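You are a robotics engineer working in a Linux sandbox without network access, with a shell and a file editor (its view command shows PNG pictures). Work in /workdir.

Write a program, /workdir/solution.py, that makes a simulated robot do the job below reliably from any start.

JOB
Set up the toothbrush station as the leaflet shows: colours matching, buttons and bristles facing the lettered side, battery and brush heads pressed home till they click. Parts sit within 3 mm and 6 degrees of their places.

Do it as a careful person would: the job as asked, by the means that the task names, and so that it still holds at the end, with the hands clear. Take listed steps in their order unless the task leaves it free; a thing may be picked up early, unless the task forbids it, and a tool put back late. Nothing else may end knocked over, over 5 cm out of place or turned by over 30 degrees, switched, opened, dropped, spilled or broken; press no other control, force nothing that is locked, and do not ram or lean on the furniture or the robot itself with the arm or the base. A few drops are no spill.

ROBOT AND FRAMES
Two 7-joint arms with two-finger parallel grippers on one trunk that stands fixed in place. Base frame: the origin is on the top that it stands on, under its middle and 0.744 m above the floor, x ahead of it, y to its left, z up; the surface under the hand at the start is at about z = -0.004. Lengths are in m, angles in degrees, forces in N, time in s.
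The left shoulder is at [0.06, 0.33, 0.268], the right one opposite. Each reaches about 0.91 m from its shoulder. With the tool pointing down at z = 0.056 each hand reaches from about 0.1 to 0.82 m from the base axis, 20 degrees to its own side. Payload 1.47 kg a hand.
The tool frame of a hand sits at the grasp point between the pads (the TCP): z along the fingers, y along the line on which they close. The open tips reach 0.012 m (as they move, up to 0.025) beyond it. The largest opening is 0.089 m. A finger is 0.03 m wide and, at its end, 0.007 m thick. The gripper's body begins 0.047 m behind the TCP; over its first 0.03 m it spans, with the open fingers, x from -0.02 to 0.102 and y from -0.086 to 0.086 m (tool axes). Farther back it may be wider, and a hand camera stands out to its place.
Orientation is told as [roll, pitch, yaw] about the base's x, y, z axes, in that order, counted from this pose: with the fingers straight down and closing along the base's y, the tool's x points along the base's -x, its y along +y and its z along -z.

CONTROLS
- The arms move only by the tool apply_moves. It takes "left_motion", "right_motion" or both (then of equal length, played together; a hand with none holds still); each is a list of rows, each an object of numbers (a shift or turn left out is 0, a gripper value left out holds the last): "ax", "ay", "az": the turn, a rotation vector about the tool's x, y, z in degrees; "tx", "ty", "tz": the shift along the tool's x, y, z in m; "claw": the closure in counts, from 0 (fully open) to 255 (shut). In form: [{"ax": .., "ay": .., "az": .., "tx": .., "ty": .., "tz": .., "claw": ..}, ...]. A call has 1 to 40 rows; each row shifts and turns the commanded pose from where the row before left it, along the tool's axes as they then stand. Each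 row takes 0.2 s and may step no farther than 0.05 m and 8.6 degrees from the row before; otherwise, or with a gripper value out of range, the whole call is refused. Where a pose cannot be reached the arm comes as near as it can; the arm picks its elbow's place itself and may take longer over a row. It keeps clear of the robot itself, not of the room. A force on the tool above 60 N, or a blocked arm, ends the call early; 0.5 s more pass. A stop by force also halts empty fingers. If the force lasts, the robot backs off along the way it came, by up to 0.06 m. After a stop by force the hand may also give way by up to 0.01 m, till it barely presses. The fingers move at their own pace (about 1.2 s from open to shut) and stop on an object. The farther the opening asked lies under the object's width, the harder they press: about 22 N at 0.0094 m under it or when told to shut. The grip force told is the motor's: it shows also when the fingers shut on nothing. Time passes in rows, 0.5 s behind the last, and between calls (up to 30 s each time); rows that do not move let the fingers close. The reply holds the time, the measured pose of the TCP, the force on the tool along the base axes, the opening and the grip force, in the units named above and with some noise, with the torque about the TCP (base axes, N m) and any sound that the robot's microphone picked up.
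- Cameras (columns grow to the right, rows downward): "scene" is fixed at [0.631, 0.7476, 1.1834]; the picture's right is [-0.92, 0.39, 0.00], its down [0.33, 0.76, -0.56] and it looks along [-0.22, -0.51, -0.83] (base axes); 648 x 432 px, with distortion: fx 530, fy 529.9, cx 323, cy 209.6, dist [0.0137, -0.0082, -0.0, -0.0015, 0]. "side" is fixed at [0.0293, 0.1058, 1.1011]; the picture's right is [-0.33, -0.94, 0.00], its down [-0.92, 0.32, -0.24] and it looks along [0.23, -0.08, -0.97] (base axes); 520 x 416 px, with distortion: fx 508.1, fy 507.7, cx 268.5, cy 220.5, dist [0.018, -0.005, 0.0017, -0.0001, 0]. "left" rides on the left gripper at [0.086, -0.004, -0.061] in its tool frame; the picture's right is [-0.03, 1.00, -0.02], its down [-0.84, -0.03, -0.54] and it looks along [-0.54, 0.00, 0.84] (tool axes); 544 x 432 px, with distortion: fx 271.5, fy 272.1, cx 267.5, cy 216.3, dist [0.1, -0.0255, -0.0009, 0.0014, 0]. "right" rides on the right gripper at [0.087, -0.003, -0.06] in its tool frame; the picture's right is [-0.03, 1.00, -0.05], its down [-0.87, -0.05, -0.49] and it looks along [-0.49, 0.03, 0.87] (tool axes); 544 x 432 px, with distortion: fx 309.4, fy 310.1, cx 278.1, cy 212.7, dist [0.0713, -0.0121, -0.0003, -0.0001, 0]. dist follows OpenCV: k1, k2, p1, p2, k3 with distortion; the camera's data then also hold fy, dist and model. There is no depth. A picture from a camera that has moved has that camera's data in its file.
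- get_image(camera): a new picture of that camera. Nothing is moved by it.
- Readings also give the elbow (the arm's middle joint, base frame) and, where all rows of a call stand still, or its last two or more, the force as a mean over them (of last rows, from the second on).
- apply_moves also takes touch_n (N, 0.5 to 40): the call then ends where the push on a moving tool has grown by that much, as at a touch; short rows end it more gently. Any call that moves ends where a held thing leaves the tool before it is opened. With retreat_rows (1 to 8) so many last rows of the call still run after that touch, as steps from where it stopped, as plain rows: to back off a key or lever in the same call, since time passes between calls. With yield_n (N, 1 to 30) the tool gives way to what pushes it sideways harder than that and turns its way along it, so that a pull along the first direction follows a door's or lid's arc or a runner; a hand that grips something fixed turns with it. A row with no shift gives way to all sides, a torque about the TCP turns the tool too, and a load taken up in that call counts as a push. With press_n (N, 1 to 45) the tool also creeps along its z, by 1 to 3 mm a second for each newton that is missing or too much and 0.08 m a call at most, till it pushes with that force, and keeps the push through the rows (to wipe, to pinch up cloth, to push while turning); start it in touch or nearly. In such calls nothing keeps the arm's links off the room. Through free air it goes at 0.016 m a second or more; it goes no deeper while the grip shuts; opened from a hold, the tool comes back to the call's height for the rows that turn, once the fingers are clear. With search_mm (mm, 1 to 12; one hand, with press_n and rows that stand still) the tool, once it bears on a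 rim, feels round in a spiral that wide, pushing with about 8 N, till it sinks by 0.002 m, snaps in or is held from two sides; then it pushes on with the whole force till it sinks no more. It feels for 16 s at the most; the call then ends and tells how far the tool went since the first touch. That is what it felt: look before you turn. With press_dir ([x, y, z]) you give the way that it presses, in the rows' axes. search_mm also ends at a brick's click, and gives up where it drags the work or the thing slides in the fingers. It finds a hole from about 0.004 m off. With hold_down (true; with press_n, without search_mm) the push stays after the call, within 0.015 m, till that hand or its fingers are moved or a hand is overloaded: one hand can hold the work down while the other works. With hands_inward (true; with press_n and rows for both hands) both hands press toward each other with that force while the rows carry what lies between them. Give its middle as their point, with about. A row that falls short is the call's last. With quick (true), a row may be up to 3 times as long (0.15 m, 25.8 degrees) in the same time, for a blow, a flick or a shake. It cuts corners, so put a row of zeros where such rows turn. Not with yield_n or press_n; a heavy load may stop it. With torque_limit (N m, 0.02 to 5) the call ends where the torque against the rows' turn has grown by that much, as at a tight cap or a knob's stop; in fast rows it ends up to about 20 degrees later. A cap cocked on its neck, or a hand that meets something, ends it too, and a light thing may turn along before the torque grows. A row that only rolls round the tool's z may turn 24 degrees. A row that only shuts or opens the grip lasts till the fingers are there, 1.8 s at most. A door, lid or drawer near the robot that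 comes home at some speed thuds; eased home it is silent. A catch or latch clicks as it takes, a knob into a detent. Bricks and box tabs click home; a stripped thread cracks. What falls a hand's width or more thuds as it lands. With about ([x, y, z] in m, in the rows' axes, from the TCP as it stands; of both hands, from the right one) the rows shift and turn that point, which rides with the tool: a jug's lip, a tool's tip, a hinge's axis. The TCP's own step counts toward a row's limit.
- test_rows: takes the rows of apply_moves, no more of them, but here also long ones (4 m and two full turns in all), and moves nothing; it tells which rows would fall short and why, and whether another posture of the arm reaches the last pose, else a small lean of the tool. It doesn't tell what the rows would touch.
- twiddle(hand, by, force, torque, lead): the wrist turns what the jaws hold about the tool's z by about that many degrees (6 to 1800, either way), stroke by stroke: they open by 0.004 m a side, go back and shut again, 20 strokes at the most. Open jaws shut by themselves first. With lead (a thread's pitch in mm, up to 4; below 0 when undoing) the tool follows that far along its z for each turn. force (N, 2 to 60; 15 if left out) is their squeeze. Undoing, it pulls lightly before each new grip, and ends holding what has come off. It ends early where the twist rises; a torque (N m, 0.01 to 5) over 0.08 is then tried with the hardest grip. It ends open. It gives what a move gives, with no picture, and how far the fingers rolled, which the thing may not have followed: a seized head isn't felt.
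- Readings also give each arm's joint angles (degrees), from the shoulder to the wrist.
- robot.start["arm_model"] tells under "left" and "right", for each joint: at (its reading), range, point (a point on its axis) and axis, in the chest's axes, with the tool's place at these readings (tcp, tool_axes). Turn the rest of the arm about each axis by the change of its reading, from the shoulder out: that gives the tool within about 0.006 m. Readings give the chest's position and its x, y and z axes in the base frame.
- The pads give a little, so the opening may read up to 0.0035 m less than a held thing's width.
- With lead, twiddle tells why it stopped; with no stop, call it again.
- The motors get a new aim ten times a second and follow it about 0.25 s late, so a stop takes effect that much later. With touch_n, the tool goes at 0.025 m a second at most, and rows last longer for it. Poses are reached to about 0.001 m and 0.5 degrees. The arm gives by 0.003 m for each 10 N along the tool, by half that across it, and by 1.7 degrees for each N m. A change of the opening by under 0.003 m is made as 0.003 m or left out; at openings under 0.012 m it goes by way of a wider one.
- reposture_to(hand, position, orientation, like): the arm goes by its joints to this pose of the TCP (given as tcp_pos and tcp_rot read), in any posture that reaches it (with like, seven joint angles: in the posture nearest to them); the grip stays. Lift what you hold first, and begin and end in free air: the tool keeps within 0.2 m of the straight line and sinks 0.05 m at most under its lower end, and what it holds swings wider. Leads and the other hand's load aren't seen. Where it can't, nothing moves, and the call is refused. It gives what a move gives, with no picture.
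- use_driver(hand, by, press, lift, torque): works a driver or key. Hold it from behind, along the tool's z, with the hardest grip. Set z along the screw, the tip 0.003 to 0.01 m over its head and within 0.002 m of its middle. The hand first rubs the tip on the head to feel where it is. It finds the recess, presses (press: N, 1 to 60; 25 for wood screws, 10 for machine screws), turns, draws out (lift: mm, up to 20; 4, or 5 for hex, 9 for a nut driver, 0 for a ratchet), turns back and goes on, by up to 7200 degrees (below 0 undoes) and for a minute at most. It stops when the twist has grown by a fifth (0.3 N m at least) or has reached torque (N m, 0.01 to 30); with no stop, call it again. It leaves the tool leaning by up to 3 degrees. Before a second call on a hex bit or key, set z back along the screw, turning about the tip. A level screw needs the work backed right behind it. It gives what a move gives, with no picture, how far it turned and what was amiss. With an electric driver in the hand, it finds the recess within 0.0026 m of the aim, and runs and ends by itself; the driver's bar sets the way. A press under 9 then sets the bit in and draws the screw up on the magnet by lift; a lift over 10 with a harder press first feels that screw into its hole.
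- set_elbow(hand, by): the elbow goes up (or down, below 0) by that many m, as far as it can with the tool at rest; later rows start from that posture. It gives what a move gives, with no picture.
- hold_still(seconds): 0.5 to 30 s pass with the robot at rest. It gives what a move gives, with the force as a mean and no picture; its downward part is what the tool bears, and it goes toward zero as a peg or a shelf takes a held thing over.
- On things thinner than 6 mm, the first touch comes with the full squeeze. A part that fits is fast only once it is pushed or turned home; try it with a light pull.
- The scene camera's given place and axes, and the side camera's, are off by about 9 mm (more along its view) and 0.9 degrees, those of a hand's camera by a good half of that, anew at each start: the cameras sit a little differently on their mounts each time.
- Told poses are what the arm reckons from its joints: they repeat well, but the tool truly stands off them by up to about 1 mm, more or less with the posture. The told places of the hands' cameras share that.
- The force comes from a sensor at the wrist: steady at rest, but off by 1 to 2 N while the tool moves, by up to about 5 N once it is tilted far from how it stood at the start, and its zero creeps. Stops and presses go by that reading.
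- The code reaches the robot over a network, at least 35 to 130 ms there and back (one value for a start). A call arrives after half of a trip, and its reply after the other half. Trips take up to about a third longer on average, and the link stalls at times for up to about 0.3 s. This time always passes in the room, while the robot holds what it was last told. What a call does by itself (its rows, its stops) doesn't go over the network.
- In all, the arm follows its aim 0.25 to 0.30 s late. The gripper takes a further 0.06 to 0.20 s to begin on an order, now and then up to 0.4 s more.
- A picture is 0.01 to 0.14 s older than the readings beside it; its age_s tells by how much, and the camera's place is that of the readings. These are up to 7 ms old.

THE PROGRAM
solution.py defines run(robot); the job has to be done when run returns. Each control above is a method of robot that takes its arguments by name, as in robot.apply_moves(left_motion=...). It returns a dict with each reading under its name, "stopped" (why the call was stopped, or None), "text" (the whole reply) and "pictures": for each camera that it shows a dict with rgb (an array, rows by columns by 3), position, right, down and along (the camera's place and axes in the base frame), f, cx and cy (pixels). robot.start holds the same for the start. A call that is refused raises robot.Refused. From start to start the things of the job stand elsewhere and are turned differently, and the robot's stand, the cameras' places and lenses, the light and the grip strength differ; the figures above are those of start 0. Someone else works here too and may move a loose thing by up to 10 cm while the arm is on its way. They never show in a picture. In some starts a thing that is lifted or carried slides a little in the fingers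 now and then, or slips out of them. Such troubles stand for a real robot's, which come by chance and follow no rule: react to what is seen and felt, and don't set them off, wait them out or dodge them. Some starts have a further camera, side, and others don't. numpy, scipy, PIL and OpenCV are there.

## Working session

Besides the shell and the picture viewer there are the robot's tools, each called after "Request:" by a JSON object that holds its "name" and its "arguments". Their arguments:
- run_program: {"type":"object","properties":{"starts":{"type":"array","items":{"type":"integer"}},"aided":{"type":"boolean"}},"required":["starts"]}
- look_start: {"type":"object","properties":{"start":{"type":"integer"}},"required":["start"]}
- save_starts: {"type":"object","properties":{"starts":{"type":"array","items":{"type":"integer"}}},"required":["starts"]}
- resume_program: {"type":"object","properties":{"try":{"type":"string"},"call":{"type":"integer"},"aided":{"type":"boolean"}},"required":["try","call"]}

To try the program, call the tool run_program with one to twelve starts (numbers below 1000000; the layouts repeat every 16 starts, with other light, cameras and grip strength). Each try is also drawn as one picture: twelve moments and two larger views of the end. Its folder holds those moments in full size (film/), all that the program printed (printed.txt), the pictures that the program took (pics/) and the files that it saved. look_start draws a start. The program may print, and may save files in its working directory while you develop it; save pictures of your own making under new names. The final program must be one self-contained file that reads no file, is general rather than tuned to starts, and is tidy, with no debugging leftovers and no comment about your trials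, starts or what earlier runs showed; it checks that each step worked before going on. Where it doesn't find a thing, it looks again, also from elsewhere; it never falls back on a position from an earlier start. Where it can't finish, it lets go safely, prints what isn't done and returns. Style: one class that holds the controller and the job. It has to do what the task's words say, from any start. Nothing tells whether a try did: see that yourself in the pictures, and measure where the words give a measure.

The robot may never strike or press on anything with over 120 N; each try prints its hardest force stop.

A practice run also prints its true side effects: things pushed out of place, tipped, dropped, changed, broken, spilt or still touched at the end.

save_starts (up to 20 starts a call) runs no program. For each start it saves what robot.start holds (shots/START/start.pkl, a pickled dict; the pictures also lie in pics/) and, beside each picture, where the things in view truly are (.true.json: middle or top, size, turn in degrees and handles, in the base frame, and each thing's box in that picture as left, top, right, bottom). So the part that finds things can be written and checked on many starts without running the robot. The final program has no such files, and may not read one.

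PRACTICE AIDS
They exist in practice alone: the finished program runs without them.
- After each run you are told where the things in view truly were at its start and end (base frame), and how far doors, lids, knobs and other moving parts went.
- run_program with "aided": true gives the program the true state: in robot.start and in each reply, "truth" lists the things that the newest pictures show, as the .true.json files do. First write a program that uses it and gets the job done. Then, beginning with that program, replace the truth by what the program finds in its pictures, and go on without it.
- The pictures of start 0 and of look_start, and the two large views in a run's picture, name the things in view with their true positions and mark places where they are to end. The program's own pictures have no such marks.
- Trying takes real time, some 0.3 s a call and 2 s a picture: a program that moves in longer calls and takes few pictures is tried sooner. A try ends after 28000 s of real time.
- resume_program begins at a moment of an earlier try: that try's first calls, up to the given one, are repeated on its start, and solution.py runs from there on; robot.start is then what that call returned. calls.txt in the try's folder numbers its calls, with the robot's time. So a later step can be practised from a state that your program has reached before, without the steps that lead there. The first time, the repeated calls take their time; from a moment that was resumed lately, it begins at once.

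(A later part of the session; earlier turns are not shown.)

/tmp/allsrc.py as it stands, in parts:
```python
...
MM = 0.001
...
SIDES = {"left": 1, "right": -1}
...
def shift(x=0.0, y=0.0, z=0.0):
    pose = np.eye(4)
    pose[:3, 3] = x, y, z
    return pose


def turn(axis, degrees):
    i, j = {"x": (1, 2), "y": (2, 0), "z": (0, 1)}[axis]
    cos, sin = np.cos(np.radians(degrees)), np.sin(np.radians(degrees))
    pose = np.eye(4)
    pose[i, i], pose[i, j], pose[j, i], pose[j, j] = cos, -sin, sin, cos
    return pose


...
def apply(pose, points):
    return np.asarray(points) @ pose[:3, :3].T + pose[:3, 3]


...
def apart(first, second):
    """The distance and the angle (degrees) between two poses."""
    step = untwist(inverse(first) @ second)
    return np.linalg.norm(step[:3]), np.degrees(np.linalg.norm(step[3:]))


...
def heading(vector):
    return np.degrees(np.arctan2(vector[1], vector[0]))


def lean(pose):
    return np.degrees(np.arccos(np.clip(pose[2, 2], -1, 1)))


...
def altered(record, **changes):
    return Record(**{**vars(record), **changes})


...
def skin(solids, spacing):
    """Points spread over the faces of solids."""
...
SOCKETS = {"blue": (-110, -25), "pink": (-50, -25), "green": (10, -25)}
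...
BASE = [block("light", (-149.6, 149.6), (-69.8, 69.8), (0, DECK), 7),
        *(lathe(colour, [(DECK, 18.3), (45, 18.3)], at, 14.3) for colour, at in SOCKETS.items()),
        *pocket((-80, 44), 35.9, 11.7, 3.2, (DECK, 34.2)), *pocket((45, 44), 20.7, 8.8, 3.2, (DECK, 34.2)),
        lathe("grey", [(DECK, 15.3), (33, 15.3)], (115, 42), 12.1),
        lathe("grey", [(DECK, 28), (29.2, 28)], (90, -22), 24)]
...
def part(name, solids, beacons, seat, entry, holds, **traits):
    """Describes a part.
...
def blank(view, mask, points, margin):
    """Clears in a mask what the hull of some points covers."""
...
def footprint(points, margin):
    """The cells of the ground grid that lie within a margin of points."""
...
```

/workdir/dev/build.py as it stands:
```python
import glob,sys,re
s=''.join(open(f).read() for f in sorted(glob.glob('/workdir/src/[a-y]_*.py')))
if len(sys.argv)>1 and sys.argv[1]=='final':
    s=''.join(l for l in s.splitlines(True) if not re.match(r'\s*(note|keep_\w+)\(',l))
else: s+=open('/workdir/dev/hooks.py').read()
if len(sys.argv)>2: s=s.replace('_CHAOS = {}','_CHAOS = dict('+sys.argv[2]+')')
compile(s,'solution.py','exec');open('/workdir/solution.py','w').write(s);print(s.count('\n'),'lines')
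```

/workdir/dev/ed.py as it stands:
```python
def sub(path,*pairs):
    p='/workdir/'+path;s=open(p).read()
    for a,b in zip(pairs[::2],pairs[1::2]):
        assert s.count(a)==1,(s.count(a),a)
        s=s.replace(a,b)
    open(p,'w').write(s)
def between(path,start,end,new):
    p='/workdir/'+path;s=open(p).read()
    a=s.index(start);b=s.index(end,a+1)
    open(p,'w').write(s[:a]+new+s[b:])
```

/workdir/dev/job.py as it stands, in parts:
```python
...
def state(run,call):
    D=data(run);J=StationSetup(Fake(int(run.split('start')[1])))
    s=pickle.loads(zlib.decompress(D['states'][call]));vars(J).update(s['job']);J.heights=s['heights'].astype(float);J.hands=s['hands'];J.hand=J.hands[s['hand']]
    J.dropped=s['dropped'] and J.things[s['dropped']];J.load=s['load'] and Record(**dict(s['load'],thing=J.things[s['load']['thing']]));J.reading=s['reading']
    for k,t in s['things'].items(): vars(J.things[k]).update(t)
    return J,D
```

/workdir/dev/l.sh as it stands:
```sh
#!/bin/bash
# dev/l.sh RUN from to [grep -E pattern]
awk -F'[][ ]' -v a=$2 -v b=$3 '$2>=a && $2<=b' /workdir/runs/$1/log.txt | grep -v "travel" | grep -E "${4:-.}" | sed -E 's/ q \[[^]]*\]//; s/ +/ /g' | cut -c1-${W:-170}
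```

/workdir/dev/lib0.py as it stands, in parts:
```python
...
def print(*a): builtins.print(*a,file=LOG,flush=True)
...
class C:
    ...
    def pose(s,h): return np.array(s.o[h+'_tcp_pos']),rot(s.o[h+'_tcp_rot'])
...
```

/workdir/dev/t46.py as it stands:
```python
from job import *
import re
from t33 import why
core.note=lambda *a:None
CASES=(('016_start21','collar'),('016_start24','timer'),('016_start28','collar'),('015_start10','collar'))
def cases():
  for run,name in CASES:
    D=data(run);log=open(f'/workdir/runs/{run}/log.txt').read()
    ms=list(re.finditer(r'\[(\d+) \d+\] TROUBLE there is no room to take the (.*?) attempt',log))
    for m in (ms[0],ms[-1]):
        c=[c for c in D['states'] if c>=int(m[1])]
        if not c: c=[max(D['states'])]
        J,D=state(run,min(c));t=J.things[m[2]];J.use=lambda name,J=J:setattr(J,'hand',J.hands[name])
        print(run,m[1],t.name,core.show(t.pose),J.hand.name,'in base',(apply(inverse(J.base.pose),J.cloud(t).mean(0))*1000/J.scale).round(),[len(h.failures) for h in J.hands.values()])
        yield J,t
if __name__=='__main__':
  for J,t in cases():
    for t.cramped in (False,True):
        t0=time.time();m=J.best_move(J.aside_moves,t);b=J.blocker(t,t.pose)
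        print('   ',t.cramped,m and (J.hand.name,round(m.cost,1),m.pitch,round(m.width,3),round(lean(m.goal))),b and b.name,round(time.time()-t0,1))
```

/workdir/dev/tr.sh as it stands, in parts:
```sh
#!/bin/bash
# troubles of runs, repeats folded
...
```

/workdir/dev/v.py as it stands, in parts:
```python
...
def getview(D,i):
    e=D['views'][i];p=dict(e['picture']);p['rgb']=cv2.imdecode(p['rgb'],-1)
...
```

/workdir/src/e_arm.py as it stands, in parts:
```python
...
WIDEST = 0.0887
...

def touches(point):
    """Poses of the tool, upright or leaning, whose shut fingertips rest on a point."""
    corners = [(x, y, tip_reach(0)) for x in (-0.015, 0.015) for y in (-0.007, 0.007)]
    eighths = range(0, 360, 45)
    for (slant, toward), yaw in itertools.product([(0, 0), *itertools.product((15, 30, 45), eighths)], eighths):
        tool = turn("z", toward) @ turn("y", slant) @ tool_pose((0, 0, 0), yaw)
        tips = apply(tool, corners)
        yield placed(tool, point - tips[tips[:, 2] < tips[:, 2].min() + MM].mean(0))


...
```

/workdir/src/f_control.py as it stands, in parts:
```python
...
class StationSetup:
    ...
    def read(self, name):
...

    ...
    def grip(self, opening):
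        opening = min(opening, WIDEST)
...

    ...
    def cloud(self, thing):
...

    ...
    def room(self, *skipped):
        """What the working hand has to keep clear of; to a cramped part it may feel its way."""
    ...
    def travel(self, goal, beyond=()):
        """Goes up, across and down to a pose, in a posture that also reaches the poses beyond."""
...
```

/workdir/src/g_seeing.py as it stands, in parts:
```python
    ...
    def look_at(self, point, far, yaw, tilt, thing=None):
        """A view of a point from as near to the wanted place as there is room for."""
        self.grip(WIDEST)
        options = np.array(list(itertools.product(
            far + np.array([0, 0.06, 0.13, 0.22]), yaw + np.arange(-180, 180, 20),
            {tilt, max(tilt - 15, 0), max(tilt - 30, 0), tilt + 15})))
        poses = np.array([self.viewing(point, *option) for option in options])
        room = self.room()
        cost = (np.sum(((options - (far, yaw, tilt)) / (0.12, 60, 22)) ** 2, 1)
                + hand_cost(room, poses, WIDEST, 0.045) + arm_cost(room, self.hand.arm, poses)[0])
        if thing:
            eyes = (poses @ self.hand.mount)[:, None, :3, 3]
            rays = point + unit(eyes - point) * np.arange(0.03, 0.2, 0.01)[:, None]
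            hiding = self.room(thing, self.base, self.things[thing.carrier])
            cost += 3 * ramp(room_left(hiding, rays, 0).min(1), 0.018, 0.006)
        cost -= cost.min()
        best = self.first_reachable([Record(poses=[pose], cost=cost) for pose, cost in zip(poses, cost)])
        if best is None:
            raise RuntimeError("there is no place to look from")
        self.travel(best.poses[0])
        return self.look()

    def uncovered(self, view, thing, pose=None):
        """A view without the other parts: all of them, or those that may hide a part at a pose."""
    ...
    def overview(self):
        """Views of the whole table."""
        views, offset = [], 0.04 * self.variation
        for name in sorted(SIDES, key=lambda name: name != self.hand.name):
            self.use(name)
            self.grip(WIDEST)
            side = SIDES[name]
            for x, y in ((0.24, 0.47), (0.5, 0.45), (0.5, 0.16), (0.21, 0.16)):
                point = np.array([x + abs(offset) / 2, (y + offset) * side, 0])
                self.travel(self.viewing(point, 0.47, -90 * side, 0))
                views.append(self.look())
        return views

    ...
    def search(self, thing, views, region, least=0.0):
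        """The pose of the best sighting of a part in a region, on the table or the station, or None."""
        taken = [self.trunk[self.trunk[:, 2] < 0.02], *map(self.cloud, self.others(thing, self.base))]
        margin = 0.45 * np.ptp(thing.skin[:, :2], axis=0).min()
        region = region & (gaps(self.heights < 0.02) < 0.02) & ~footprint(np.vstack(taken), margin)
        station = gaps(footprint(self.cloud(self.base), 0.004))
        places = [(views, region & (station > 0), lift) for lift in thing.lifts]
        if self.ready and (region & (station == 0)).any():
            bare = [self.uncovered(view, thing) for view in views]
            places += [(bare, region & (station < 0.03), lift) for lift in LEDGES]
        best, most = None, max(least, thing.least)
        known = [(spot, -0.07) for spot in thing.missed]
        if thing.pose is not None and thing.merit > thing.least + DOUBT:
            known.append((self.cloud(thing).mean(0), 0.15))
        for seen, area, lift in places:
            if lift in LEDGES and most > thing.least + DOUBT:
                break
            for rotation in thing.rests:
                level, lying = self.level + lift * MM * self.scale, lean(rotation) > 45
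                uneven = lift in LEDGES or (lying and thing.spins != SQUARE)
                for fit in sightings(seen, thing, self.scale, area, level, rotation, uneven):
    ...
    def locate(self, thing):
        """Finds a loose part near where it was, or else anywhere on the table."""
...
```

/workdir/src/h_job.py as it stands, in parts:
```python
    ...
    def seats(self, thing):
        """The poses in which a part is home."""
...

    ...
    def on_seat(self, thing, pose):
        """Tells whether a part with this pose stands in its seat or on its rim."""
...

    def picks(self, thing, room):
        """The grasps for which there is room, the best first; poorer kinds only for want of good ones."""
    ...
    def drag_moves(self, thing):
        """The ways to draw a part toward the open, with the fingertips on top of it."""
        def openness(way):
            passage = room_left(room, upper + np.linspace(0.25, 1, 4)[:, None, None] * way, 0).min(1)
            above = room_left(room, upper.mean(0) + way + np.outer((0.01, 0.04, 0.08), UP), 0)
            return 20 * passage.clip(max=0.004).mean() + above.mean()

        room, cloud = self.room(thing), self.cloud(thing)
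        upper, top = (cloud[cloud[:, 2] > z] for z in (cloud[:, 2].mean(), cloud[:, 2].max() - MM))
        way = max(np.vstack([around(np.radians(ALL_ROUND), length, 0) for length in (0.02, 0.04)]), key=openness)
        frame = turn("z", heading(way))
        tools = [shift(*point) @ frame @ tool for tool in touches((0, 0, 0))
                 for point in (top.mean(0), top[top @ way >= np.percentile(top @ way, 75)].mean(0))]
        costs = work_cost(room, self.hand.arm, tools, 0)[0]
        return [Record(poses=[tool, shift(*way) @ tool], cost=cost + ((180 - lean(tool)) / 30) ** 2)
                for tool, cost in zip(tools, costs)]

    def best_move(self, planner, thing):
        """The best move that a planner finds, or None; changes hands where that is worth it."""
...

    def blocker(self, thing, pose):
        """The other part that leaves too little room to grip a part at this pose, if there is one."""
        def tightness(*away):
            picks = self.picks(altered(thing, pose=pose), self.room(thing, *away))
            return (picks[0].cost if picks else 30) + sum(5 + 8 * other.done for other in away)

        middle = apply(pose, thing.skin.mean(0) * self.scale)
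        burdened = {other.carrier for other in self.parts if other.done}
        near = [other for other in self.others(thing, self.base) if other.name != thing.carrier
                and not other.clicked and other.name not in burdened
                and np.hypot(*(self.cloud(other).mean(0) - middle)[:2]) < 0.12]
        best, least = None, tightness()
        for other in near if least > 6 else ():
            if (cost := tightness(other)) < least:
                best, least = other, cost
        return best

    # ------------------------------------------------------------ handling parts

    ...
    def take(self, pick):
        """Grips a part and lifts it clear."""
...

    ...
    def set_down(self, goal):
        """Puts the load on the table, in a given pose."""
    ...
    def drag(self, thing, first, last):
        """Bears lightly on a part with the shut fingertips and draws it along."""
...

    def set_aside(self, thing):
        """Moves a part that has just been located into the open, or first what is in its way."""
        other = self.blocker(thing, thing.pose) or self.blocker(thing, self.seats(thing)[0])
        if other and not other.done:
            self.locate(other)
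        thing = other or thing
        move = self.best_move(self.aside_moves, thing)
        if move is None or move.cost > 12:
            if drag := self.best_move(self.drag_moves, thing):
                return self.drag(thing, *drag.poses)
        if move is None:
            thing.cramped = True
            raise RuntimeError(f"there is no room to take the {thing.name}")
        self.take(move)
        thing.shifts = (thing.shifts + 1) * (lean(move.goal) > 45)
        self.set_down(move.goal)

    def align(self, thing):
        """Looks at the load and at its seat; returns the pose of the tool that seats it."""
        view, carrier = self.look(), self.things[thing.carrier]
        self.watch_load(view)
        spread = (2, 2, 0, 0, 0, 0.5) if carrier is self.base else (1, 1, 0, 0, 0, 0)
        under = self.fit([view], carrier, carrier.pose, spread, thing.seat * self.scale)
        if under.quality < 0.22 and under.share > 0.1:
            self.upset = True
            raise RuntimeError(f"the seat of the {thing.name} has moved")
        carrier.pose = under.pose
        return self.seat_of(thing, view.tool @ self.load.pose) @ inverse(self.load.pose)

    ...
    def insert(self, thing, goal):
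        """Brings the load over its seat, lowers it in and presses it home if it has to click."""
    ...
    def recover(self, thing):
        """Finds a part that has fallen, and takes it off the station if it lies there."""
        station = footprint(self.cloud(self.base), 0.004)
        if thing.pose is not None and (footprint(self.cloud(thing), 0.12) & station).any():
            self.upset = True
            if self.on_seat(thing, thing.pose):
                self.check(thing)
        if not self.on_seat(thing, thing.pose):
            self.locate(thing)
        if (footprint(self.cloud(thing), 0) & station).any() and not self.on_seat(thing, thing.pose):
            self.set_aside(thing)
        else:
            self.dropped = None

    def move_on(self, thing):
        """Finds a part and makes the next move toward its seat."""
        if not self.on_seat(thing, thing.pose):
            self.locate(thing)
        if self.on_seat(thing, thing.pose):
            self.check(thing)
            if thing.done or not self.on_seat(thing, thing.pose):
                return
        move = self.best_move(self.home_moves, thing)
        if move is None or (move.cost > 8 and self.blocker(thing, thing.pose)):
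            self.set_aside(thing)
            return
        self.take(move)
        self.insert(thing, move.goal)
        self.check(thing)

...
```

```bash
cd /workdir && dev/tr.sh '018*' | cut -c1-1200; grep -v "  fit\|travel" runs/018_start10/log.txt | cut -c1-210 | sed -n 1,70p
```

```text
== 018_start10:  | 900 STOP recover>L>look_at>travel>go(x2) | [1275 2105] END real 1093 cpu 495 
[683 0] STATE
[684 1187]     . apply l 1  [0.3535, 0.0876, 0.3392] [0.3, -29.7, 150.4] F [0.5, 0.1, 0.8] w 0.0183 q [ 11   7  28  90   2 113  10] 
[685 1188]     . apply l 1  [0.3534, 0.0875, 0.34] [0.3, -29.7, 150.4] F [0.4, -0.2, 0.8] w 0.0183 q [ 11   7  28  90   2 113  10] 
[686 1190]     . apply l 1  [0.3533, 0.0876, 0.3394] [0.0, -29.9, 150.1] F [0.2, -0.2, 0.7] w 0.0888 q [ 11   8  28  90   2 113  10] {'heard': 'thud'}
[689 1193]     . apply l 13  [0.3517, 0.3729, 0.0779] [0.1, -7.2, 150.3] F [0.6, 0.1, 0.7] w 0.0888 q [ -9 -14   3 158  -5  42 -32] 
[690 1193]    truth station base [0.329, 0.063, 0.02] -90.0 0
[690 1193]    truth blue toothbrush handle [0.303, 0.172, 0.1] -88.0 0
[690 1193]    truth blue brush collar [0.303, 0.173, 0.158] 56.0 0
[690 1193]    truth pink toothbrush handle [0.304, 0.113, 0.1] -89.0 0
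[690 1193]    truth pink brush collar [0.329, 0.094, 0.023] -78.0 180
[690 1193]    truth green toothbrush handle [0.305, 0.052, 0.1] -90.0 0
[690 1193]    truth green brush collar [0.469, 0.084, 0.001] -63.0 0
[690 1193]    truth floss box [0.373, 0.018, 0.042] 91.0 0
[690 1193]    truth sand timer [0.371, -0.051, 0.059] 64.0 0
[690 1193]    truth rinse cup [0.308, -0.027, 0.057] 93.0 0
[690 1193]    truth brush head [0.358, -0.174, 0.048] -81.0 0
[690 1193]    truth brush head [0.344, -0.207, 0.048] -105.0 0
[690 1193]    truth brush head [0.352, -0.251, 0.048] -76.0 0
[690 1193]    truth battery pack [0.372, 0.143, 0.037] -90.0 1
[690 1193]    truth parts bin [0.396, 0.578, 0.059] -100.0 0
[690 1193]    truth laundry pod tub [0.708, 0.416, 0.055] -102.0 0
[693 1197]     . apply l 10  [0.358, 0.3707, 0.077] [-0.1, -7.1, 90.2] F [0.4, 0.0, 0.6] w 0.0888 q [ -2 -16  -3 162 -14  34 -83] 
[694 1197] search pink collar [0, 1] 0.72 None
[697 1200]     . apply l 8  [0.3586, 0.3125, 0.1583] [0.0, -7.1, 90.3] F [0.1, 0.2, 0.2] w 0.0888 q [  4 -28   4 156  -6  54 -78] 
[698 1200]    truth leaflet [0.61, 0.067, 0.129] -90.0 0
[701 1204]     . apply l 12  [0.4008, 0.3428, 0.1587] [-0.1, -7.1, 150.4] F [0.2, -0.1, 0.7] w 0.0888 q [ -8 -15   8 144  -2  58 -29] 
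[702 1204]    truth lid [0.708, 0.416, 0.112] -102.0 0
[702 1204] search pink collar [2, 3] 0.72 None
[705 1207]     . apply l 5  [0.4506, 0.314, 0.2399] [-0.2, -7.1, 150.3] F [0.3, 0.1, 0.8] w 0.0888 q [ -6 -10  10 125  -2  72 -26] 
[709 1210]     . apply l 10  [0.3885, 0.391, 0.2602] [-0.1, 8.2, -149.7] F [0.2, -0.1, 0.5] w 0.0888 q [-21 -35  10 144   4  62  17] 
[710 1210] search pink collar [4, 5] 0.8 [0.3267 0.1368 0.052 ] yaw -119.4 lean 90.0
[713 1214]     . apply l 9  [0.3885, 0.1493, 0.164] [0.2, -22.3, -170.0] F [0.4, -0.2, 0.8] w 0.0888 q [ -5   1  27 125  12  73  27] 
[714 1214]    truth parts bin [0.386, -0.485, 0.059] -83.0 0
[717 1218]     . apply l 8  [0.3601, 0.1346, 0.1752] [0.1, -7.0, 170.3] F [0.1, 0.0, 0.6] w 0.0888 q [  1 -15  30 138  11  62  14] 
[718 1218] search pink collar [6, 7] 1.02 [0.3302 0.094  0.0197] yaw -0.0 lean 0.0
[720 1221]     . apply l 4  [0.3663, 0.134, 0.2747] [0.1, -6.9, 170.3] F [0.0, 0.0, 0.6] w 0.0888 q [ -2 -19  28 125  11  79  12] 
[721 1222]     . repos l 0  [0.4232, 0.0825, 0.2744] [-0.1, -21.8, 170.5] F [0.1, 0.1, 0.4] w 0.0888 q [29 10  1 96  7 95 20] 
[723 1224]     . apply l 4  [0.3901, 0.0895, 0.1355] [-0.1, -22.1, 170.5] F [0.5, 0.0, 0.7] w 0.0888 q [ 29  11   2 118   8  72  18] 
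[727 1227]     . apply l 9  [0.3784, 0.0443, 0.2056] [0.0, -6.8, 130.1] F [-0.2, 0.0, 0.8] w 0.0888 q [ 33  -1   9 121  -1  67  -7] 
[728 1227] search pink collar [8, 9] 0.72 None
[731 1230]     . apply l 3  [0.3903, 0.0316, 0.2296] [0.1, -6.8, 130.2] F [0.2, -0.1, 0.7] w 0.0888 q [ 33   1   9 115  -1  71  -7] 
[735 1234]     . apply l 8  [0.3819, 0.09, 0.1803] [-0.2, -7.3, 170.2] F [0.2, 0.1, 0.2] w 0.0888 q [ 29  -5   6 129   4  62  23] 
[736 1234] search pink collar [10, 11] 0.74 [0.328  0.0937 0.052 ] yaw 6.9 lean 90.0
[739 1237]     . apply l 5  [0.3876, 0.0928, 0.1641] [-0.2, -22.0, 170.2] F [0.2, 0.0, 0.5] w 0.0888 q [ 27   8   5 117   7  76  19] 
[743 1241]     . apply l 11  [0.3563, 0.0346, 0.2331] [-0.1, -7.1, 110.4] F [0.3, 0.0, 0.8] w 0.0888 q [ 33  -5  13 120  -2  71 -23] 
[744 1241] search pink collar [12, 13] 0.79 [0.3181 0.1021 0.0476] yaw -0.0 lean 1.1
[744 1241] search blue handle's head [12, 13] 0.85 None
[744 1241] search pink handle's head [12, 13] 0.85 None
[744 1241] search green handle's head [12, 13] 0.85 None
[749 1276]     . apply l 1  [0.3565, 0.0346, 0.233] [-0.1, -7.1, 110.0] F [0.3, 0.0, 0.8] w 0.0 q [ 33  -5  13 120  -2  71 -23] 
[751 1282]     . apply l 23  [0.3473, 0.084, 0.1017] [-45.1, -0.2, -120.0] F [0.3, -0.2, 0.8] w 0.0 q [ 35  29   2 102   4  93  96] 
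[752 1283]     . apply l 1 {'touch_n': 4} [0.3346, 0.0917, 0.086] [-44.9, -0.2, -120.0] F [0.2, -0.2, 0.6] w 0.0 q [ 35  28   2 107   4  90  96] 
[753 1286]     . apply l 10 {'touch_n': 3} [0.3346, 0.0916, 0.072] [-45.0, -0.2, -120.0] F [0.2, 0.0, 0.7] w 0.0 q [ 35  30   2 107   4  88  96] 
[754 1289]     . apply l 11  [0.3693, 0.0715, 0.0711] [-44.9, -0.2, -120.0] F [0.3, -0.3, 0.6] w 0.0 q [35 36  2 96  4 92 96] 
[755 1290]     . apply l 2  [0.3807, 0.0651, 0.1041] [-45.0, -0.2, -120.0] F [0.0, -0.1, 0.5] w 0.0 q [35 36  2 91  4 98 96] 
[755 1290] STATE
[756 1292]     . apply l 1  [0.3814, 0.0644, 0.1045] [-44.9, -0.2, -120.0] F [0.2, -0.3, 0.9] w 0.0888 q [35 36  2 91  4 98 96] 
[759 1296]     . apply l 14  [0.3788, 0.0968, 0.1756] [-0.3, -7.0, -160.1] F [0.4, 0.0, 0.9] w 0.0888 q [ 31  -7   3 133   7  59  50] 
[763 1299]     . apply l 5  [0.3823, 0.0863, 0.1762] [0.0, -6.9, 179.9] F [0.3, 0.0, 0.7] w 0.0888 q [ 32  -5   3 130   5  60  32] 
[764 1299] search pink collar [14, 15] 0.82 [0.3388 0.1102 0.052 ] yaw 65.8 lean 90.0
[767 1302]     . apply l 3  [0.3637, 0.1166, 0.1747] [0.0, -6.9, -180.0] F [0.0, -0.1, 1.0] w 0.0888 q [ 30 -11   3 136   5  60  30] 
[771 1306]     . apply l 8  [0.3927, 0.0956, 0.1632] [-0.2, -22.0, 159.9] F [0.0, -0.1, 0.6] w 0.0888 q [ 30   9   2 115   4  77  11] 
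[772 1306] search pink collar [16, 17] 0.74 [0.3308 0.1189 0.041 ] yaw 144.3 lean 90.0
[772 1306] search blue handle's head [16, 17] 0.85 None
[772 1306] search pink handle's head [16, 17] 0.85 None
[772 1306] search green handle's head [16, 17] 0.85 None
[775 1338]     . apply l 1  [0.3925, 0.0958, 0.1633] [-0.2, -21.9, 160.0] F [0.3, -0.2, 0.6] w 0.0 q [ 30   9   2 115   4  77  11] 
[777 1344]     . apply l 24  [0.3561, 0.1141, 0.0961] [-45.3, 0.0, -89.9] F [0.3, -0.1, 0.7] w 0.0 q [ 34  25 -10 111  20  88 104] 
[778 1345]     . apply l 1 {'touch_n': 4} [0.3431, 0.1137, 0.0809] [-45.2, 0.0, -89.9] F [0.6, -0.7, 0.5] w 0.0 q [ 35  24 -10 115  21  85 104] 
[779 1348]     . apply l 10 {'touch_n': 3} [0.3427, 0.1137, 0.066] [-44.7, 0.1, -89.9] F [0.2, -0.2, 0.5] w 0.0 q [ 35  26 -10 115  21  82 103] 
```

```bash
cd /workdir && grep "search pink collar\|truth pink brush\|PLAN\|TROUBLE\|STATE\|truth station\|'touch_n': 3}" runs/018_start10/log.txt | cut -c1-150 | sed -n 14,90p; python dev/v.py 018_start10 views 6 7 8 9 12 13
```

```text
[772 1306] search pink collar [16, 17] 0.74 [0.3308 0.1189 0.041 ] yaw 144.3 lean 90.0
[779 1348]     . apply l 10 {'touch_n': 3} [0.3427, 0.1137, 0.066] [-44.7, 0.1, -89.9] F [0.2, -0.2, 0.5] w 0.0 q [ 35  26 -10 115  21  82 103] 
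[781 1352] STATE
[790 1365] search pink collar [18, 19] 0.76 [0.3321 0.1122 0.041 ] yaw 68.7 lean 90.0
[798 1372] search pink collar [20, 21] 0.72 None
[806 1378] search pink collar [22, 23] 0.72 None
[814 1385] search pink collar [24, 25] 0.72 None
[844 1419] search pink collar [26, 27, 28, 29, 30, 31, 32, 33] 0.88 [0.3312 0.0957 0.0197] yaw 0.0 lean 0.0
[858 1440] search pink collar [34, 35] 1.03 [0.3302 0.0946 0.0197] yaw 0.0 lean 0.0
[867 1483]     . apply l 10 {'touch_n': 3} [0.3437, 0.0908, 0.0505] [-30.1, 0.0, -105.1] F [0.5, -0.7, 1.5] w 0.0 q [ 56  22 -23 122  18  68  96] {'st
[869 1487] STATE
[874 1494]    truth pink brush collar [0.332, 0.092, 0.023] -79.0 180
[878 1497] search pink collar [36, 37] 1.08 [0.3338 0.0932 0.0197] yaw 0.0 lean 0.0
[886 1504] search pink collar [38, 39] 1.23 [0.3337 0.0924 0.0197] yaw 0.0 lean 0.0
[895 1552]     . apply l 10 {'touch_n': 3} [0.349, 0.0935, 0.0537] [-35.1, 29.9, -69.6] F [0.0, -0.9, 2.0] w 0.0 q [ 59  36 -31 106  25  90 134] {'sto
[897 1556] STATE
[900 1564] TROUBLE the hand was stopped on its way attempt>step>recover>locate>close_in>close_views>look_at>travel>go
[900 1564] STATE
[904 1568] TROUBLE the hand was stopped on its way attempt>step>recover>locate>close_in>close_views>look_at>travel>go
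[904 1568] STATE
[909 1574]    truth pink brush collar [0.332, 0.092, 0.023] -77.0 180
[913 1577] search pink collar [40, 41] 1.09 [0.3327 0.0927 0.0197] yaw 0.0 lean 0.0
[921 1585] search pink collar [42, 43] 1.23 [0.3327 0.092  0.0197] yaw 0.0 lean 0.0
[930 1629]     . apply l 10 {'touch_n': 3} [0.3386, 0.0954, 0.0521] [-0.3, -45.0, -149.6] F [0.3, -0.6, 0.8] w 0.0 q [ 26  20  -5 128  38  70  25] {'s
[932 1632] STATE
[937 1641]    truth station base [0.332, 0.062, 0.02] -91.0 0
[937 1641]    truth pink brush collar [0.483, 0.097, 0.001] -128.0 180
[941 1646] search pink collar [44, 45] 0.93 [ 0.4844  0.097  -0.0023] yaw 0.0 lean 0.0
[949 1655] search pink collar [46, 47] 1.18 [ 0.4828  0.0975 -0.0023] yaw -0.0 lean 0.0
[949 1655] STATE
[1011 1741] STATE
[1019 1750] search pink collar [63, 64] 1.36 [ 0.4829  0.0975 -0.0023] yaw 0.0 lean 0.0
[1021 1750] PLAN pink collar cost 4.1 pitch 0 spin -60 open 0.036 [0.3082 0.1141 0.1539] yaw -15.8 lean 0.0
[1034 1790]    truth pink brush collar [0.31, 0.114, 0.197] -145.0 180
[1043 1804]    truth pink brush collar [0.308, 0.112, 0.158] -148.0 180
[1047 1808] STATE
[1057 1817] PLAN green collar cost 0.7 pitch 0 spin -90 open 0.036 [0.3071 0.0531 0.1539] yaw -15.8 lean 0.0
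[1083 1867] STATE
[1099 1889] PLAN blue handle's head cost 1.4 pitch 0 spin 0 open 0.029 [0.3074 0.1741 0.1629] yaw -90.7 lean 0.0
[1131 1927] STATE
[1141 1936] PLAN pink handle's head cost 1.3 pitch 0 spin 0 open 0.02 [0.3086 0.1124 0.1629] yaw -90.7 lean 0.0
[1170 1972] STATE
[1182 1995] PLAN green handle's head cost 0.5 pitch 0 spin 0 open 0.029 [0.3084 0.0518 0.1629] yaw -90.7 lean 0.0
[1212 2033] STATE
```

View /workdir/viz/v.png

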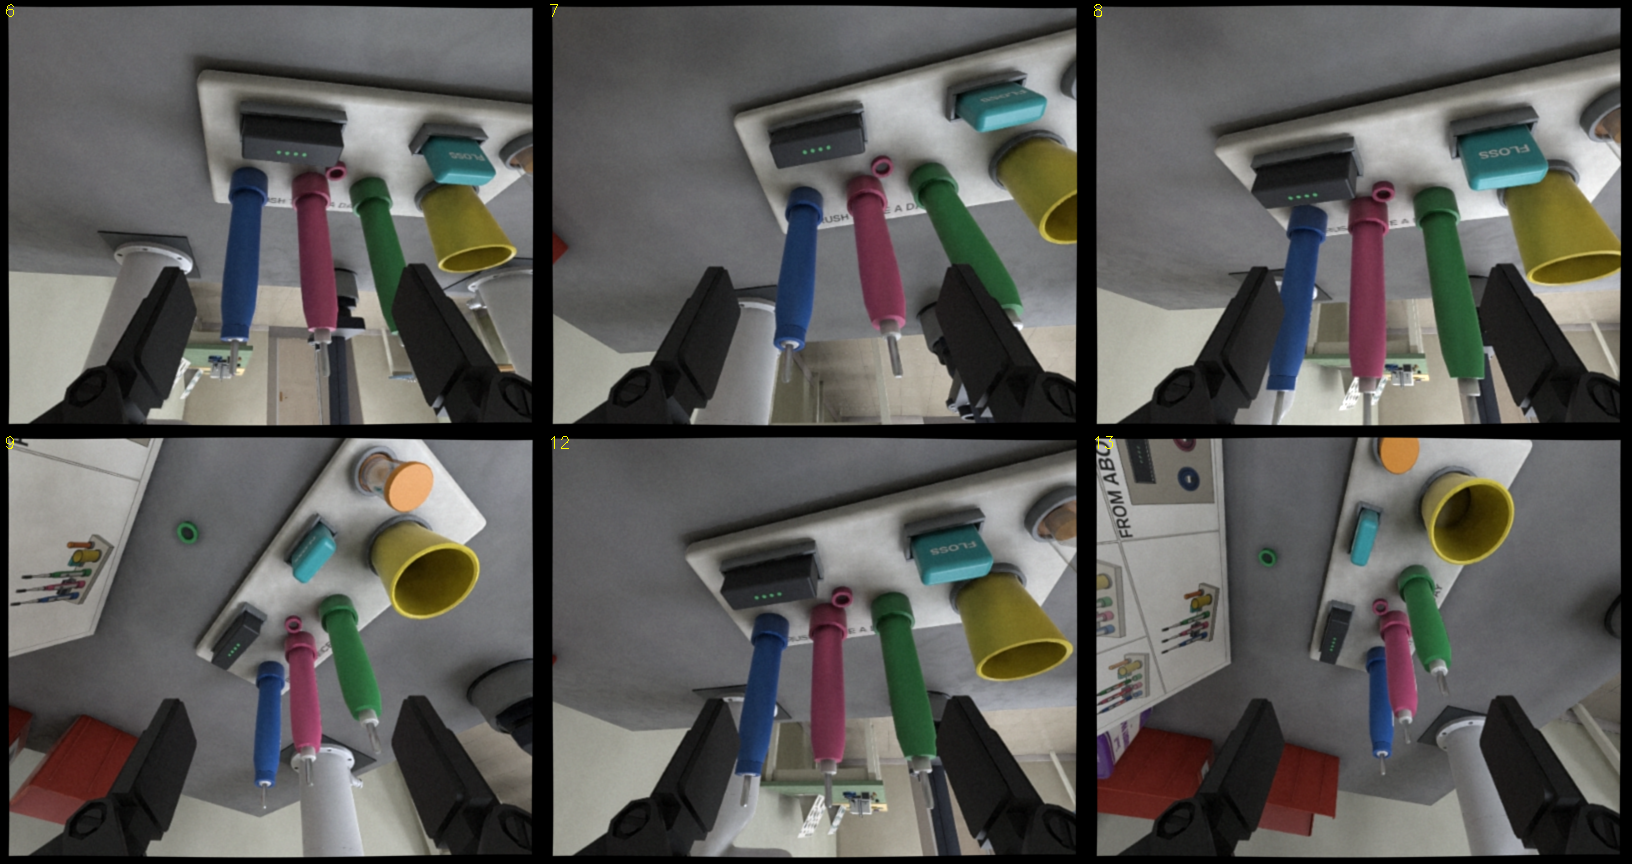

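```bash
cd /workdir && W=230 dev/l.sh 018_start10 863 870; W=230 dev/l.sh 018_start10 892 905;  W=230 dev/l.sh 018_start10 927 933
```

```text
[863 1474] . apply l 1 [0.3915, 0.09, 0.1363] [0.0, -21.9, 169.8] F [0.4, -0.6, 0.9] w 0.0 
[865 1479] . apply l 19 [0.3526, 0.0888, 0.0804] [-30.2, 0.0, -105.1] F [0.1, -0.5, 0.5] w 0.0 
[866 1481] . apply l 1 {'touch_n': 4} [0.3431, 0.091, 0.0604] [-30.1, 0.0, -105.1] F [0.3, -0.6, 0.8] w 0.0 
[867 1483] . apply l 10 {'touch_n': 3} [0.3437, 0.0908, 0.0505] [-30.1, 0.0, -105.1] F [0.5, -0.7, 1.5] w 0.0 {'stopped': "stopped in row 9 (left hand): TOUCH"}
[868 1486] . apply l 11 [0.3821, 0.08, 0.0485] [-30.1, 0.0, -105.1] F [0.5, -0.7, 0.7] w 0.0 
[869 1487] . apply l 2 [0.3915, 0.078, 0.0859] [-29.8, -0.1, -105.1] F [0.3, -0.6, 0.6] w 0.0 
[869 1487] STATE
[870 1489] . apply l 1 [0.3916, 0.0779, 0.0859] [-29.8, -0.1, -105.1] F [0.4, -0.6, 0.7] w 0.0885 
[893 1548] . apply l 31 [0.3622, 0.0903, 0.0792] [-35.2, 30.0, -69.7] F [0.0, -0.7, 0.6] w 0.0 
[894 1550] . apply l 1 {'touch_n': 4} [0.348, 0.0941, 0.0645] [-35.1, 29.9, -69.6] F [0.2, -0.8, 0.6] w 0.0 
[895 1552] . apply l 10 {'touch_n': 3} [0.349, 0.0935, 0.0537] [-35.1, 29.9, -69.6] F [0.0, -0.9, 2.0] w 0.0 {'stopped': "stopped in row 10 (left hand): TOUCH"}
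[896 1555] . apply l 11 [0.387, 0.0834, 0.0522] [-35.1, 29.9, -69.6] F [0.2, -0.8, 0.5] w 0.0 
[897 1556] . apply l 2 [0.3997, 0.0801, 0.0858] [-35.0, 30.0, -69.6] F [0.4, -0.8, 0.5] w 0.0 
[897 1556] STATE
[898 1558] . apply l 1 [0.4, 0.0799, 0.0859] [-35.1, 29.9, -69.6] F [0.1, -0.8, 0.6] w 0.0888 
[900 1564] . apply l 11 [0.2918, 0.0817, 0.5127] [-34.9, 29.8, -69.5] F [0.1, -0.8, 0.6] w 0.0888 
[900 1564] STATE
[901 1565] . apply l 1 [0.2922, 0.0814, 0.5122] [-35.1, 29.9, -69.6] F [0.3, -0.8, 0.7] w 0.0888 
[903 1565] test left hand would fall short: row 1, 2, 3, 4, 5, 6, 7, 8, 9, 10, 11, 12, 13, 14, 15, 16, 17, 18, 19, 21 (row 1: the arm would meet the robot's body; short by 0.007 m and 8.0 degrees; another posture of 
[904 1568] . apply l 3 [0.2922, 0.0814, 0.5122] [-35.1, 29.9, -69.6] F [0.2, -0.6, 0.7] w 0.0888 
[904 1568] STATE
[905 1568] . apply l 1 [0.2922, 0.0814, 0.5122] [-35.1, 29.9, -69.6] F [0.4, -0.6, 0.4] w 0.0888 
[928 1624] . apply l 16 [0.3505, 0.1032, 0.0791] [-0.3, -45.2, -149.6] F [-0.2, -0.7, 0.5] w 0.0 
[929 1626] . apply l 1 {'touch_n': 4} [0.3385, 0.0952, 0.0637] [-0.3, -45.1, -149.6] F [0.2, -0.6, 0.7] w 0.0 
[930 1629] . apply l 10 {'touch_n': 3} [0.3386, 0.0954, 0.0521] [-0.3, -45.0, -149.6] F [0.3, -0.6, 0.8] w 0.0 {'stopped': "stopped in row 10 (left hand): TOUCH"}
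[931 1632] . apply l 11 [0.3774, 0.0851, 0.0511] [0.4, -44.9, -150.1] F [0.3, -0.5, 1.2] w 0.0 
[932 1632] . apply l 2 [0.3889, 0.092, 0.0844] [0.3, -45.0, -150.1] F [0.1, -0.5, 0.4] w 0.0 
[932 1632] STATE
[933 1634] . apply l 1 [0.3897, 0.0921, 0.0855] [0.5, -44.9, -150.2] F [0.5, -0.5, 0.5] w 0.0888 
```

```bash
cd /workdir/dev && cat > t49.py <<'EOF'
from job import *
core.note=lambda *a:None
run='018_start10';J,D=state(run,897);t=J.things['pink collar'];J.hand.failures=[]
H=[J.things[c+' handle'] for c in SOCKETS];C=J.things['blue collar']
def best(*away):
    p=J.picks(t,J.room(t,*away));return f"{p[0].cost:4.1f}/{p[0].pitch:3d}" if p else '   -    '
for x,y in eval(sys.argv[1]):
    t.pose=J.base.pose@shift(*np.array([x,y,22])*MM*J.scale);t0=time.time()
    n=sorted(H,key=lambda h:apart(h.pose,t.pose)[0])
    print((x,y),best(),best(C,n[0]),best(C,*n[:2]),best(C,*H,J.things['floss'],J.things['cup']),round(time.time()-t0),flush=True)
EOF
(python t49.py "[(-31,0),(-80,-25),(-80,0),(-80,18),(-50,5),(-50,18),(-110,10),(-20,-25)]" > /tmp/a.txt &) ; python t49.py "[(-20,15),(10,5),(30,15),(45,-20),(60,15),(-80,-50),(-50,-55),(-138,-25)]"; sleep 20; cat /tmp/a.txt
```

```text
(-20, 15)  8.4/ 15  8.4/ 15  2.0/  0  1.7/  0 27
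(10, 5)  8.6/-30  7.3/ 15  6.7/ 15  1.7/  0 42
(30, 15) 10.7/-30 10.7/-30 10.7/-30  2.0/  0 45
(45, -20)    -        -      7.1/-15  1.7/  0 34
(60, 15) 11.5/-30 11.5/-30 11.5/-30  9.1/ 30 52
(-80, -50)    -     19.9/-36  6.7/  0  6.7/  0 47
(-50, -55) 10.2/-30  8.5/ 15  6.6/  0  1.8/  0 32
(-138, -25) 10.6/-36  3.5/  0  2.4/  0  2.4/  0 16
(-31, 0) 14.7/-36 14.7/-36  3.7/  0  3.6/  0 24
(-80, -25)    -        -      2.4/  0  1.8/  0 21
(-80, 0)    -        -      6.4/  0  6.4/  0 50
(-80, 18)  7.6/-15  7.2/-15  4.9/-15  4.9/-15 25
(-50, 5)  8.4/-30  7.6/-15  7.1/-15  1.7/  0 31
(-50, 18) 10.1/-30  5.0/-15  4.8/-15  3.2/  0 23
(-110, 10)  9.2/-30  5.7/-15  1.8/  0  1.8/  0 26
(-20, -25)    -        -      4.3/  0  1.7/  0 24
```

```bash
cd /workdir && cat > /tmp/e5.py <<'EOF'
import sys;sys.path.insert(0,'/workdir/dev')
from ed import *
between('src/h_job.py','    def blocker(self','    # ------------------------------------------------------------ handling parts','''    def blockers(self, thing, pose):
        """The parts that leave too little room to grip a part at this pose, the uppermost first."""
        def tightness(stacks):
            away = sum(stacks, [])
            picks = self.picks(altered(thing, pose=pose), self.room(thing, *away))
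            return (picks[0].cost if picks else 80) + sum(5 + 3 * other.done for other in away)

        def reach(stack):
            return np.hypot(*(self.cloud(stack[-1]).mean(0) - apply(pose, thing.skin.mean(0)))[:2])

        stacks = [[top for top in self.parts if top.done and top.carrier == other.name] + [other]
                  for other in self.others(thing, self.base) if other.carrier == "base" or not other.done]
        stacks = [stack for stack in stacks if reach(stack) < 0.12 and not any(part.clicked for part in stack)
                  and not (stack[-1].name == thing.carrier and self.on_seat(thing, pose))]
        if not stacks or (now := tightness([])) < 6:
            return []
        least = tightness(stacks)
        for stack in sorted(stacks, key=reach, reverse=True):
            fewer = [other for other in stacks if other is not stack]
            if (cost := tightness(fewer) if fewer else now) < least:
                stacks, least = fewer, cost
        return sum(stacks, []) if least < now else []

''')
between('src/h_job.py','    def set_aside(self','    def align(self','''    def set_aside(self, thing):
        """Moves a part that has just been located into the open."""
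        if move := self.best_move(self.aside_moves, thing):
            self.take(move)
            thing.shifts = (thing.shifts + 1) * (lean(move.goal) > 45)
            self.set_down(move.goal)
        elif thing.cramped and (move := self.best_move(self.drag_moves, thing)):
            self.drag(thing, *move.poses)
        else:
            thing.cramped = True
            raise RuntimeError(f"there is no room to take the {thing.name}")

    def make_room(self, thing):
        """Sets aside what is in a part's way, and else, or before that goes back, the part itself."""
        others = self.blockers(thing, thing.pose) or self.blockers(thing, self.seats(thing)[0])
        for other in others + [thing] * (not others or any(other.done for other in others)):
            if others and not self.on_seat(other, other.pose):
                self.locate(other)
            self.set_aside(other)

''')
sub('src/h_job.py','''not self.on_seat(thing, thing.pose):
            self.set_aside(thing)''','''not self.on_seat(thing, thing.pose):
            self.make_room(thing)''',
'''self.blocker(thing, thing.pose)):
            self.set_aside(thing)''','''self.blockers(thing, thing.pose)):
            self.make_room(thing)''',
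'''        tools = [shift(*point) @ frame @ tool for tool in touches((0, 0, 0))
                 for point in (top.mean(0), top[top @ way >= np.percentile(top @ way, 75)].mean(0))]
''','''        tools = [shift(*top.mean(0)) @ turn("z", heading(way)) @ tool for tool in touches()]
''','''        frame = turn("z", heading(way))
''','')
sub('src/e_arm.py','''def touches(point):
    """Poses of the tool, upright or leaning, whose shut fingertips rest on a point."""''','''def touches():
    """Poses of the tool, upright or leaning, whose shut fingertips rest on the origin."""''','point - tips[','-tips[')
sub('src/g_seeing.py','''        self.grip(WIDEST)
        options = np''','''        options = np''',
'''        self.travel(best.poses[0])
''','''        self.travel(best.poses[0])
        self.grip(WIDEST)
''',
'''            self.grip(WIDEST)
            side = SIDES''','''            side = SIDES''',
'''-90 * side, 0))
''','''-90 * side, 0))
                self.grip(WIDEST)
''',
'''            bare = [self.uncovered(view, thing) for view in views]
''','''            bare = [self.uncovered(view, thing) for view in views]
            for view, solid in itertools.product(bare, BASE):
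                if solid.colour == thing.solids[0].colour:
                    blank(view, view.clear, apply(self.base.pose, skin([solid], 0.01) * self.scale), 0)
''')
EOF
python /tmp/e5.py; cd dev; cat > t50.py <<'EOF'
from job import *
import re
run='018_start10';J,D=state(run,897);t=J.things['pink collar'];t.merit=0
for m in re.finditer(r'search pink collar (\[.*?\]) (.*)',open(f'/workdir/runs/{run}/log.txt').read()):
    ids=eval(m[1])
    if ids[0]<44: print('   was',m[2]);J.search(t,[getview(D,i) for i in ids],footprint(J.cloud(t),.15))
EOF
python t50.py; cat > t51.py <<'EOF'
from t46 import *
for J,t in list(cases())[:6:2]:
    t0=time.time();print([b.name for b in J.blockers(t,t.pose)],time.time()-t0)
J,D=state('018_start10',897);t=J.things['pink collar'];print([b.name for b in J.blockers(t,t.pose)])
EOF
python t51.py
```

```text
   was 0.72 None
search pink collar [0, 1] 0.72 None
   was 0.72 None
search pink collar [2, 3] 0.72 None
   was 0.8 [0.3267 0.1368 0.052 ] yaw -119.4 lean 90.0
search pink collar [4, 5] 0.72 None
   was 1.02 [0.3302 0.094  0.0197] yaw -0.0 lean 0.0
search pink collar [6, 7] 1.09 [0.3301 0.0941 0.0197] yaw 0.0 lean 0.0
   was 0.72 None
search pink collar [8, 9] 1.18 [0.3303 0.0943 0.0197] yaw 0.0 lean 0.0
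   was 0.74 [0.328  0.0937 0.052 ] yaw 6.9 lean 90.0
search pink collar [10, 11] 1.29 [0.3303 0.0943 0.0197] yaw -0.0 lean 0.0
   was 0.79 [0.3181 0.1021 0.0476] yaw -0.0 lean 1.1
search pink collar [12, 13] 1.22 [0.3299 0.0941 0.0197] yaw -0.0 lean 0.0
   was 0.82 [0.3388 0.1102 0.052 ] yaw 65.8 lean 90.0
search pink collar [14, 15] 1.18 [0.3304 0.0946 0.0197] yaw 0.0 lean 0.0
   was 0.74 [0.3308 0.1189 0.041 ] yaw 144.3 lean 90.0
search pink collar [16, 17] 1.2 [0.3302 0.0943 0.0197] yaw -0.0 lean 0.0
   was 0.76 [0.3321 0.1122 0.041 ] yaw 68.7 lean 90.0
search pink collar [18, 19] 1.18 [0.3304 0.0949 0.0197] yaw -0.0 lean 0.0
   was 0.72 None
search pink collar [20, 21] 1.17 [0.3299 0.0942 0.0197] yaw -0.0 lean 0.0
   was 0.72 None
search pink collar [22, 23] 1.15 [0.33   0.0944 0.0197] yaw -0.0 lean 0.0
   was 0.72 None
search pink collar [24, 25] 1.11 [0.33   0.0944 0.0197] yaw -0.0 lean 0.0
   was 0.88 [0.3312 0.0957 0.0197] yaw 0.0 lean 0.0
search pink collar [26, 27, 28, 29, 30, 31, 32, 33] 0.92 [0.3312 0.0956 0.0197] yaw 0.0 lean 0.0
   was 1.03 [0.3302 0.0946 0.0197] yaw 0.0 lean 0.0
search pink collar [34, 35] 1.14 [0.3301 0.0946 0.0197] yaw 0.0 lean 0.0
   was 1.08 [0.3338 0.0932 0.0197] yaw 0.0 lean 0.0
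search pink collar [36, 37] 1.16 [0.3338 0.0932 0.0197] yaw 0.0 lean 0.0
   was 1.23 [0.3337 0.0924 0.0197] yaw 0.0 lean 0.0
search pink collar [38, 39] 1.18 [0.3337 0.0924 0.0197] yaw 0.0 lean 0.0
   was 1.09 [0.3327 0.0927 0.0197] yaw 0.0 lean 0.0
search pink collar [40, 41] 1.16 [0.3327 0.0927 0.0197] yaw 0.0 lean 0.0
   was 1.23 [0.3327 0.092  0.0197] yaw 0.0 lean 0.0
search pink collar [42, 43] 1.2 [0.3327 0.092  0.0197] yaw 0.0 lean 0.0
016_start21 824 blue collar [0.2004 0.0215 0.0261] yaw -160.6 lean 90.0 left in base [-68.  -6.  31.] [0, 1]
016_start21 986 blue collar [0.2036 0.0138 0.0261] yaw 20.3 lean 90.0 left in base [-69.  -6.  31.] [0, 1]
016_start24 340 timer [ 0.1406 -0.3601  0.0113] yaw 4.9 lean 90.0 right in base [-406.   26.   11.] [0, 3]
016_start24 493 timer [ 0.1409 -0.36    0.0113] yaw 4.9 lean 90.0 right in base [-406.   25.   11.] [0, 3]
016_start28 620 pink collar [0.2987 0.0102 0.0089] yaw 29.1 lean 90.0 left in base [ 78. -80.   9.] [7, 0]
016_start28 794 pink collar [0.2973 0.0096 0.0089] yaw -15.2 lean 90.0 left in base [ 78. -82.   9.] [8, 0]
015_start10 728 pink collar [ 0.1028  0.4003 -0.0023] yaw -0.0 lean 0.0 left in base [-338. -226.    5.] [10, 0]
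015_start10 883 pink collar [ 0.103   0.4001 -0.0023] yaw -0.0 lean 0.0 left in base [-338. -226.    5.] [11, 0]
['blue handle', 'pink handle'] 22.011262893676758
[] 0.0010330677032470703
[] 18.568336486816406
[]
```

```bash
cd /workdir && python dev/build.py chaos "battery=.15,timer=.3,floss=.3,cup=.3,handle=.2,collar=.3,head=.4"
```

```text
2064 lines
```

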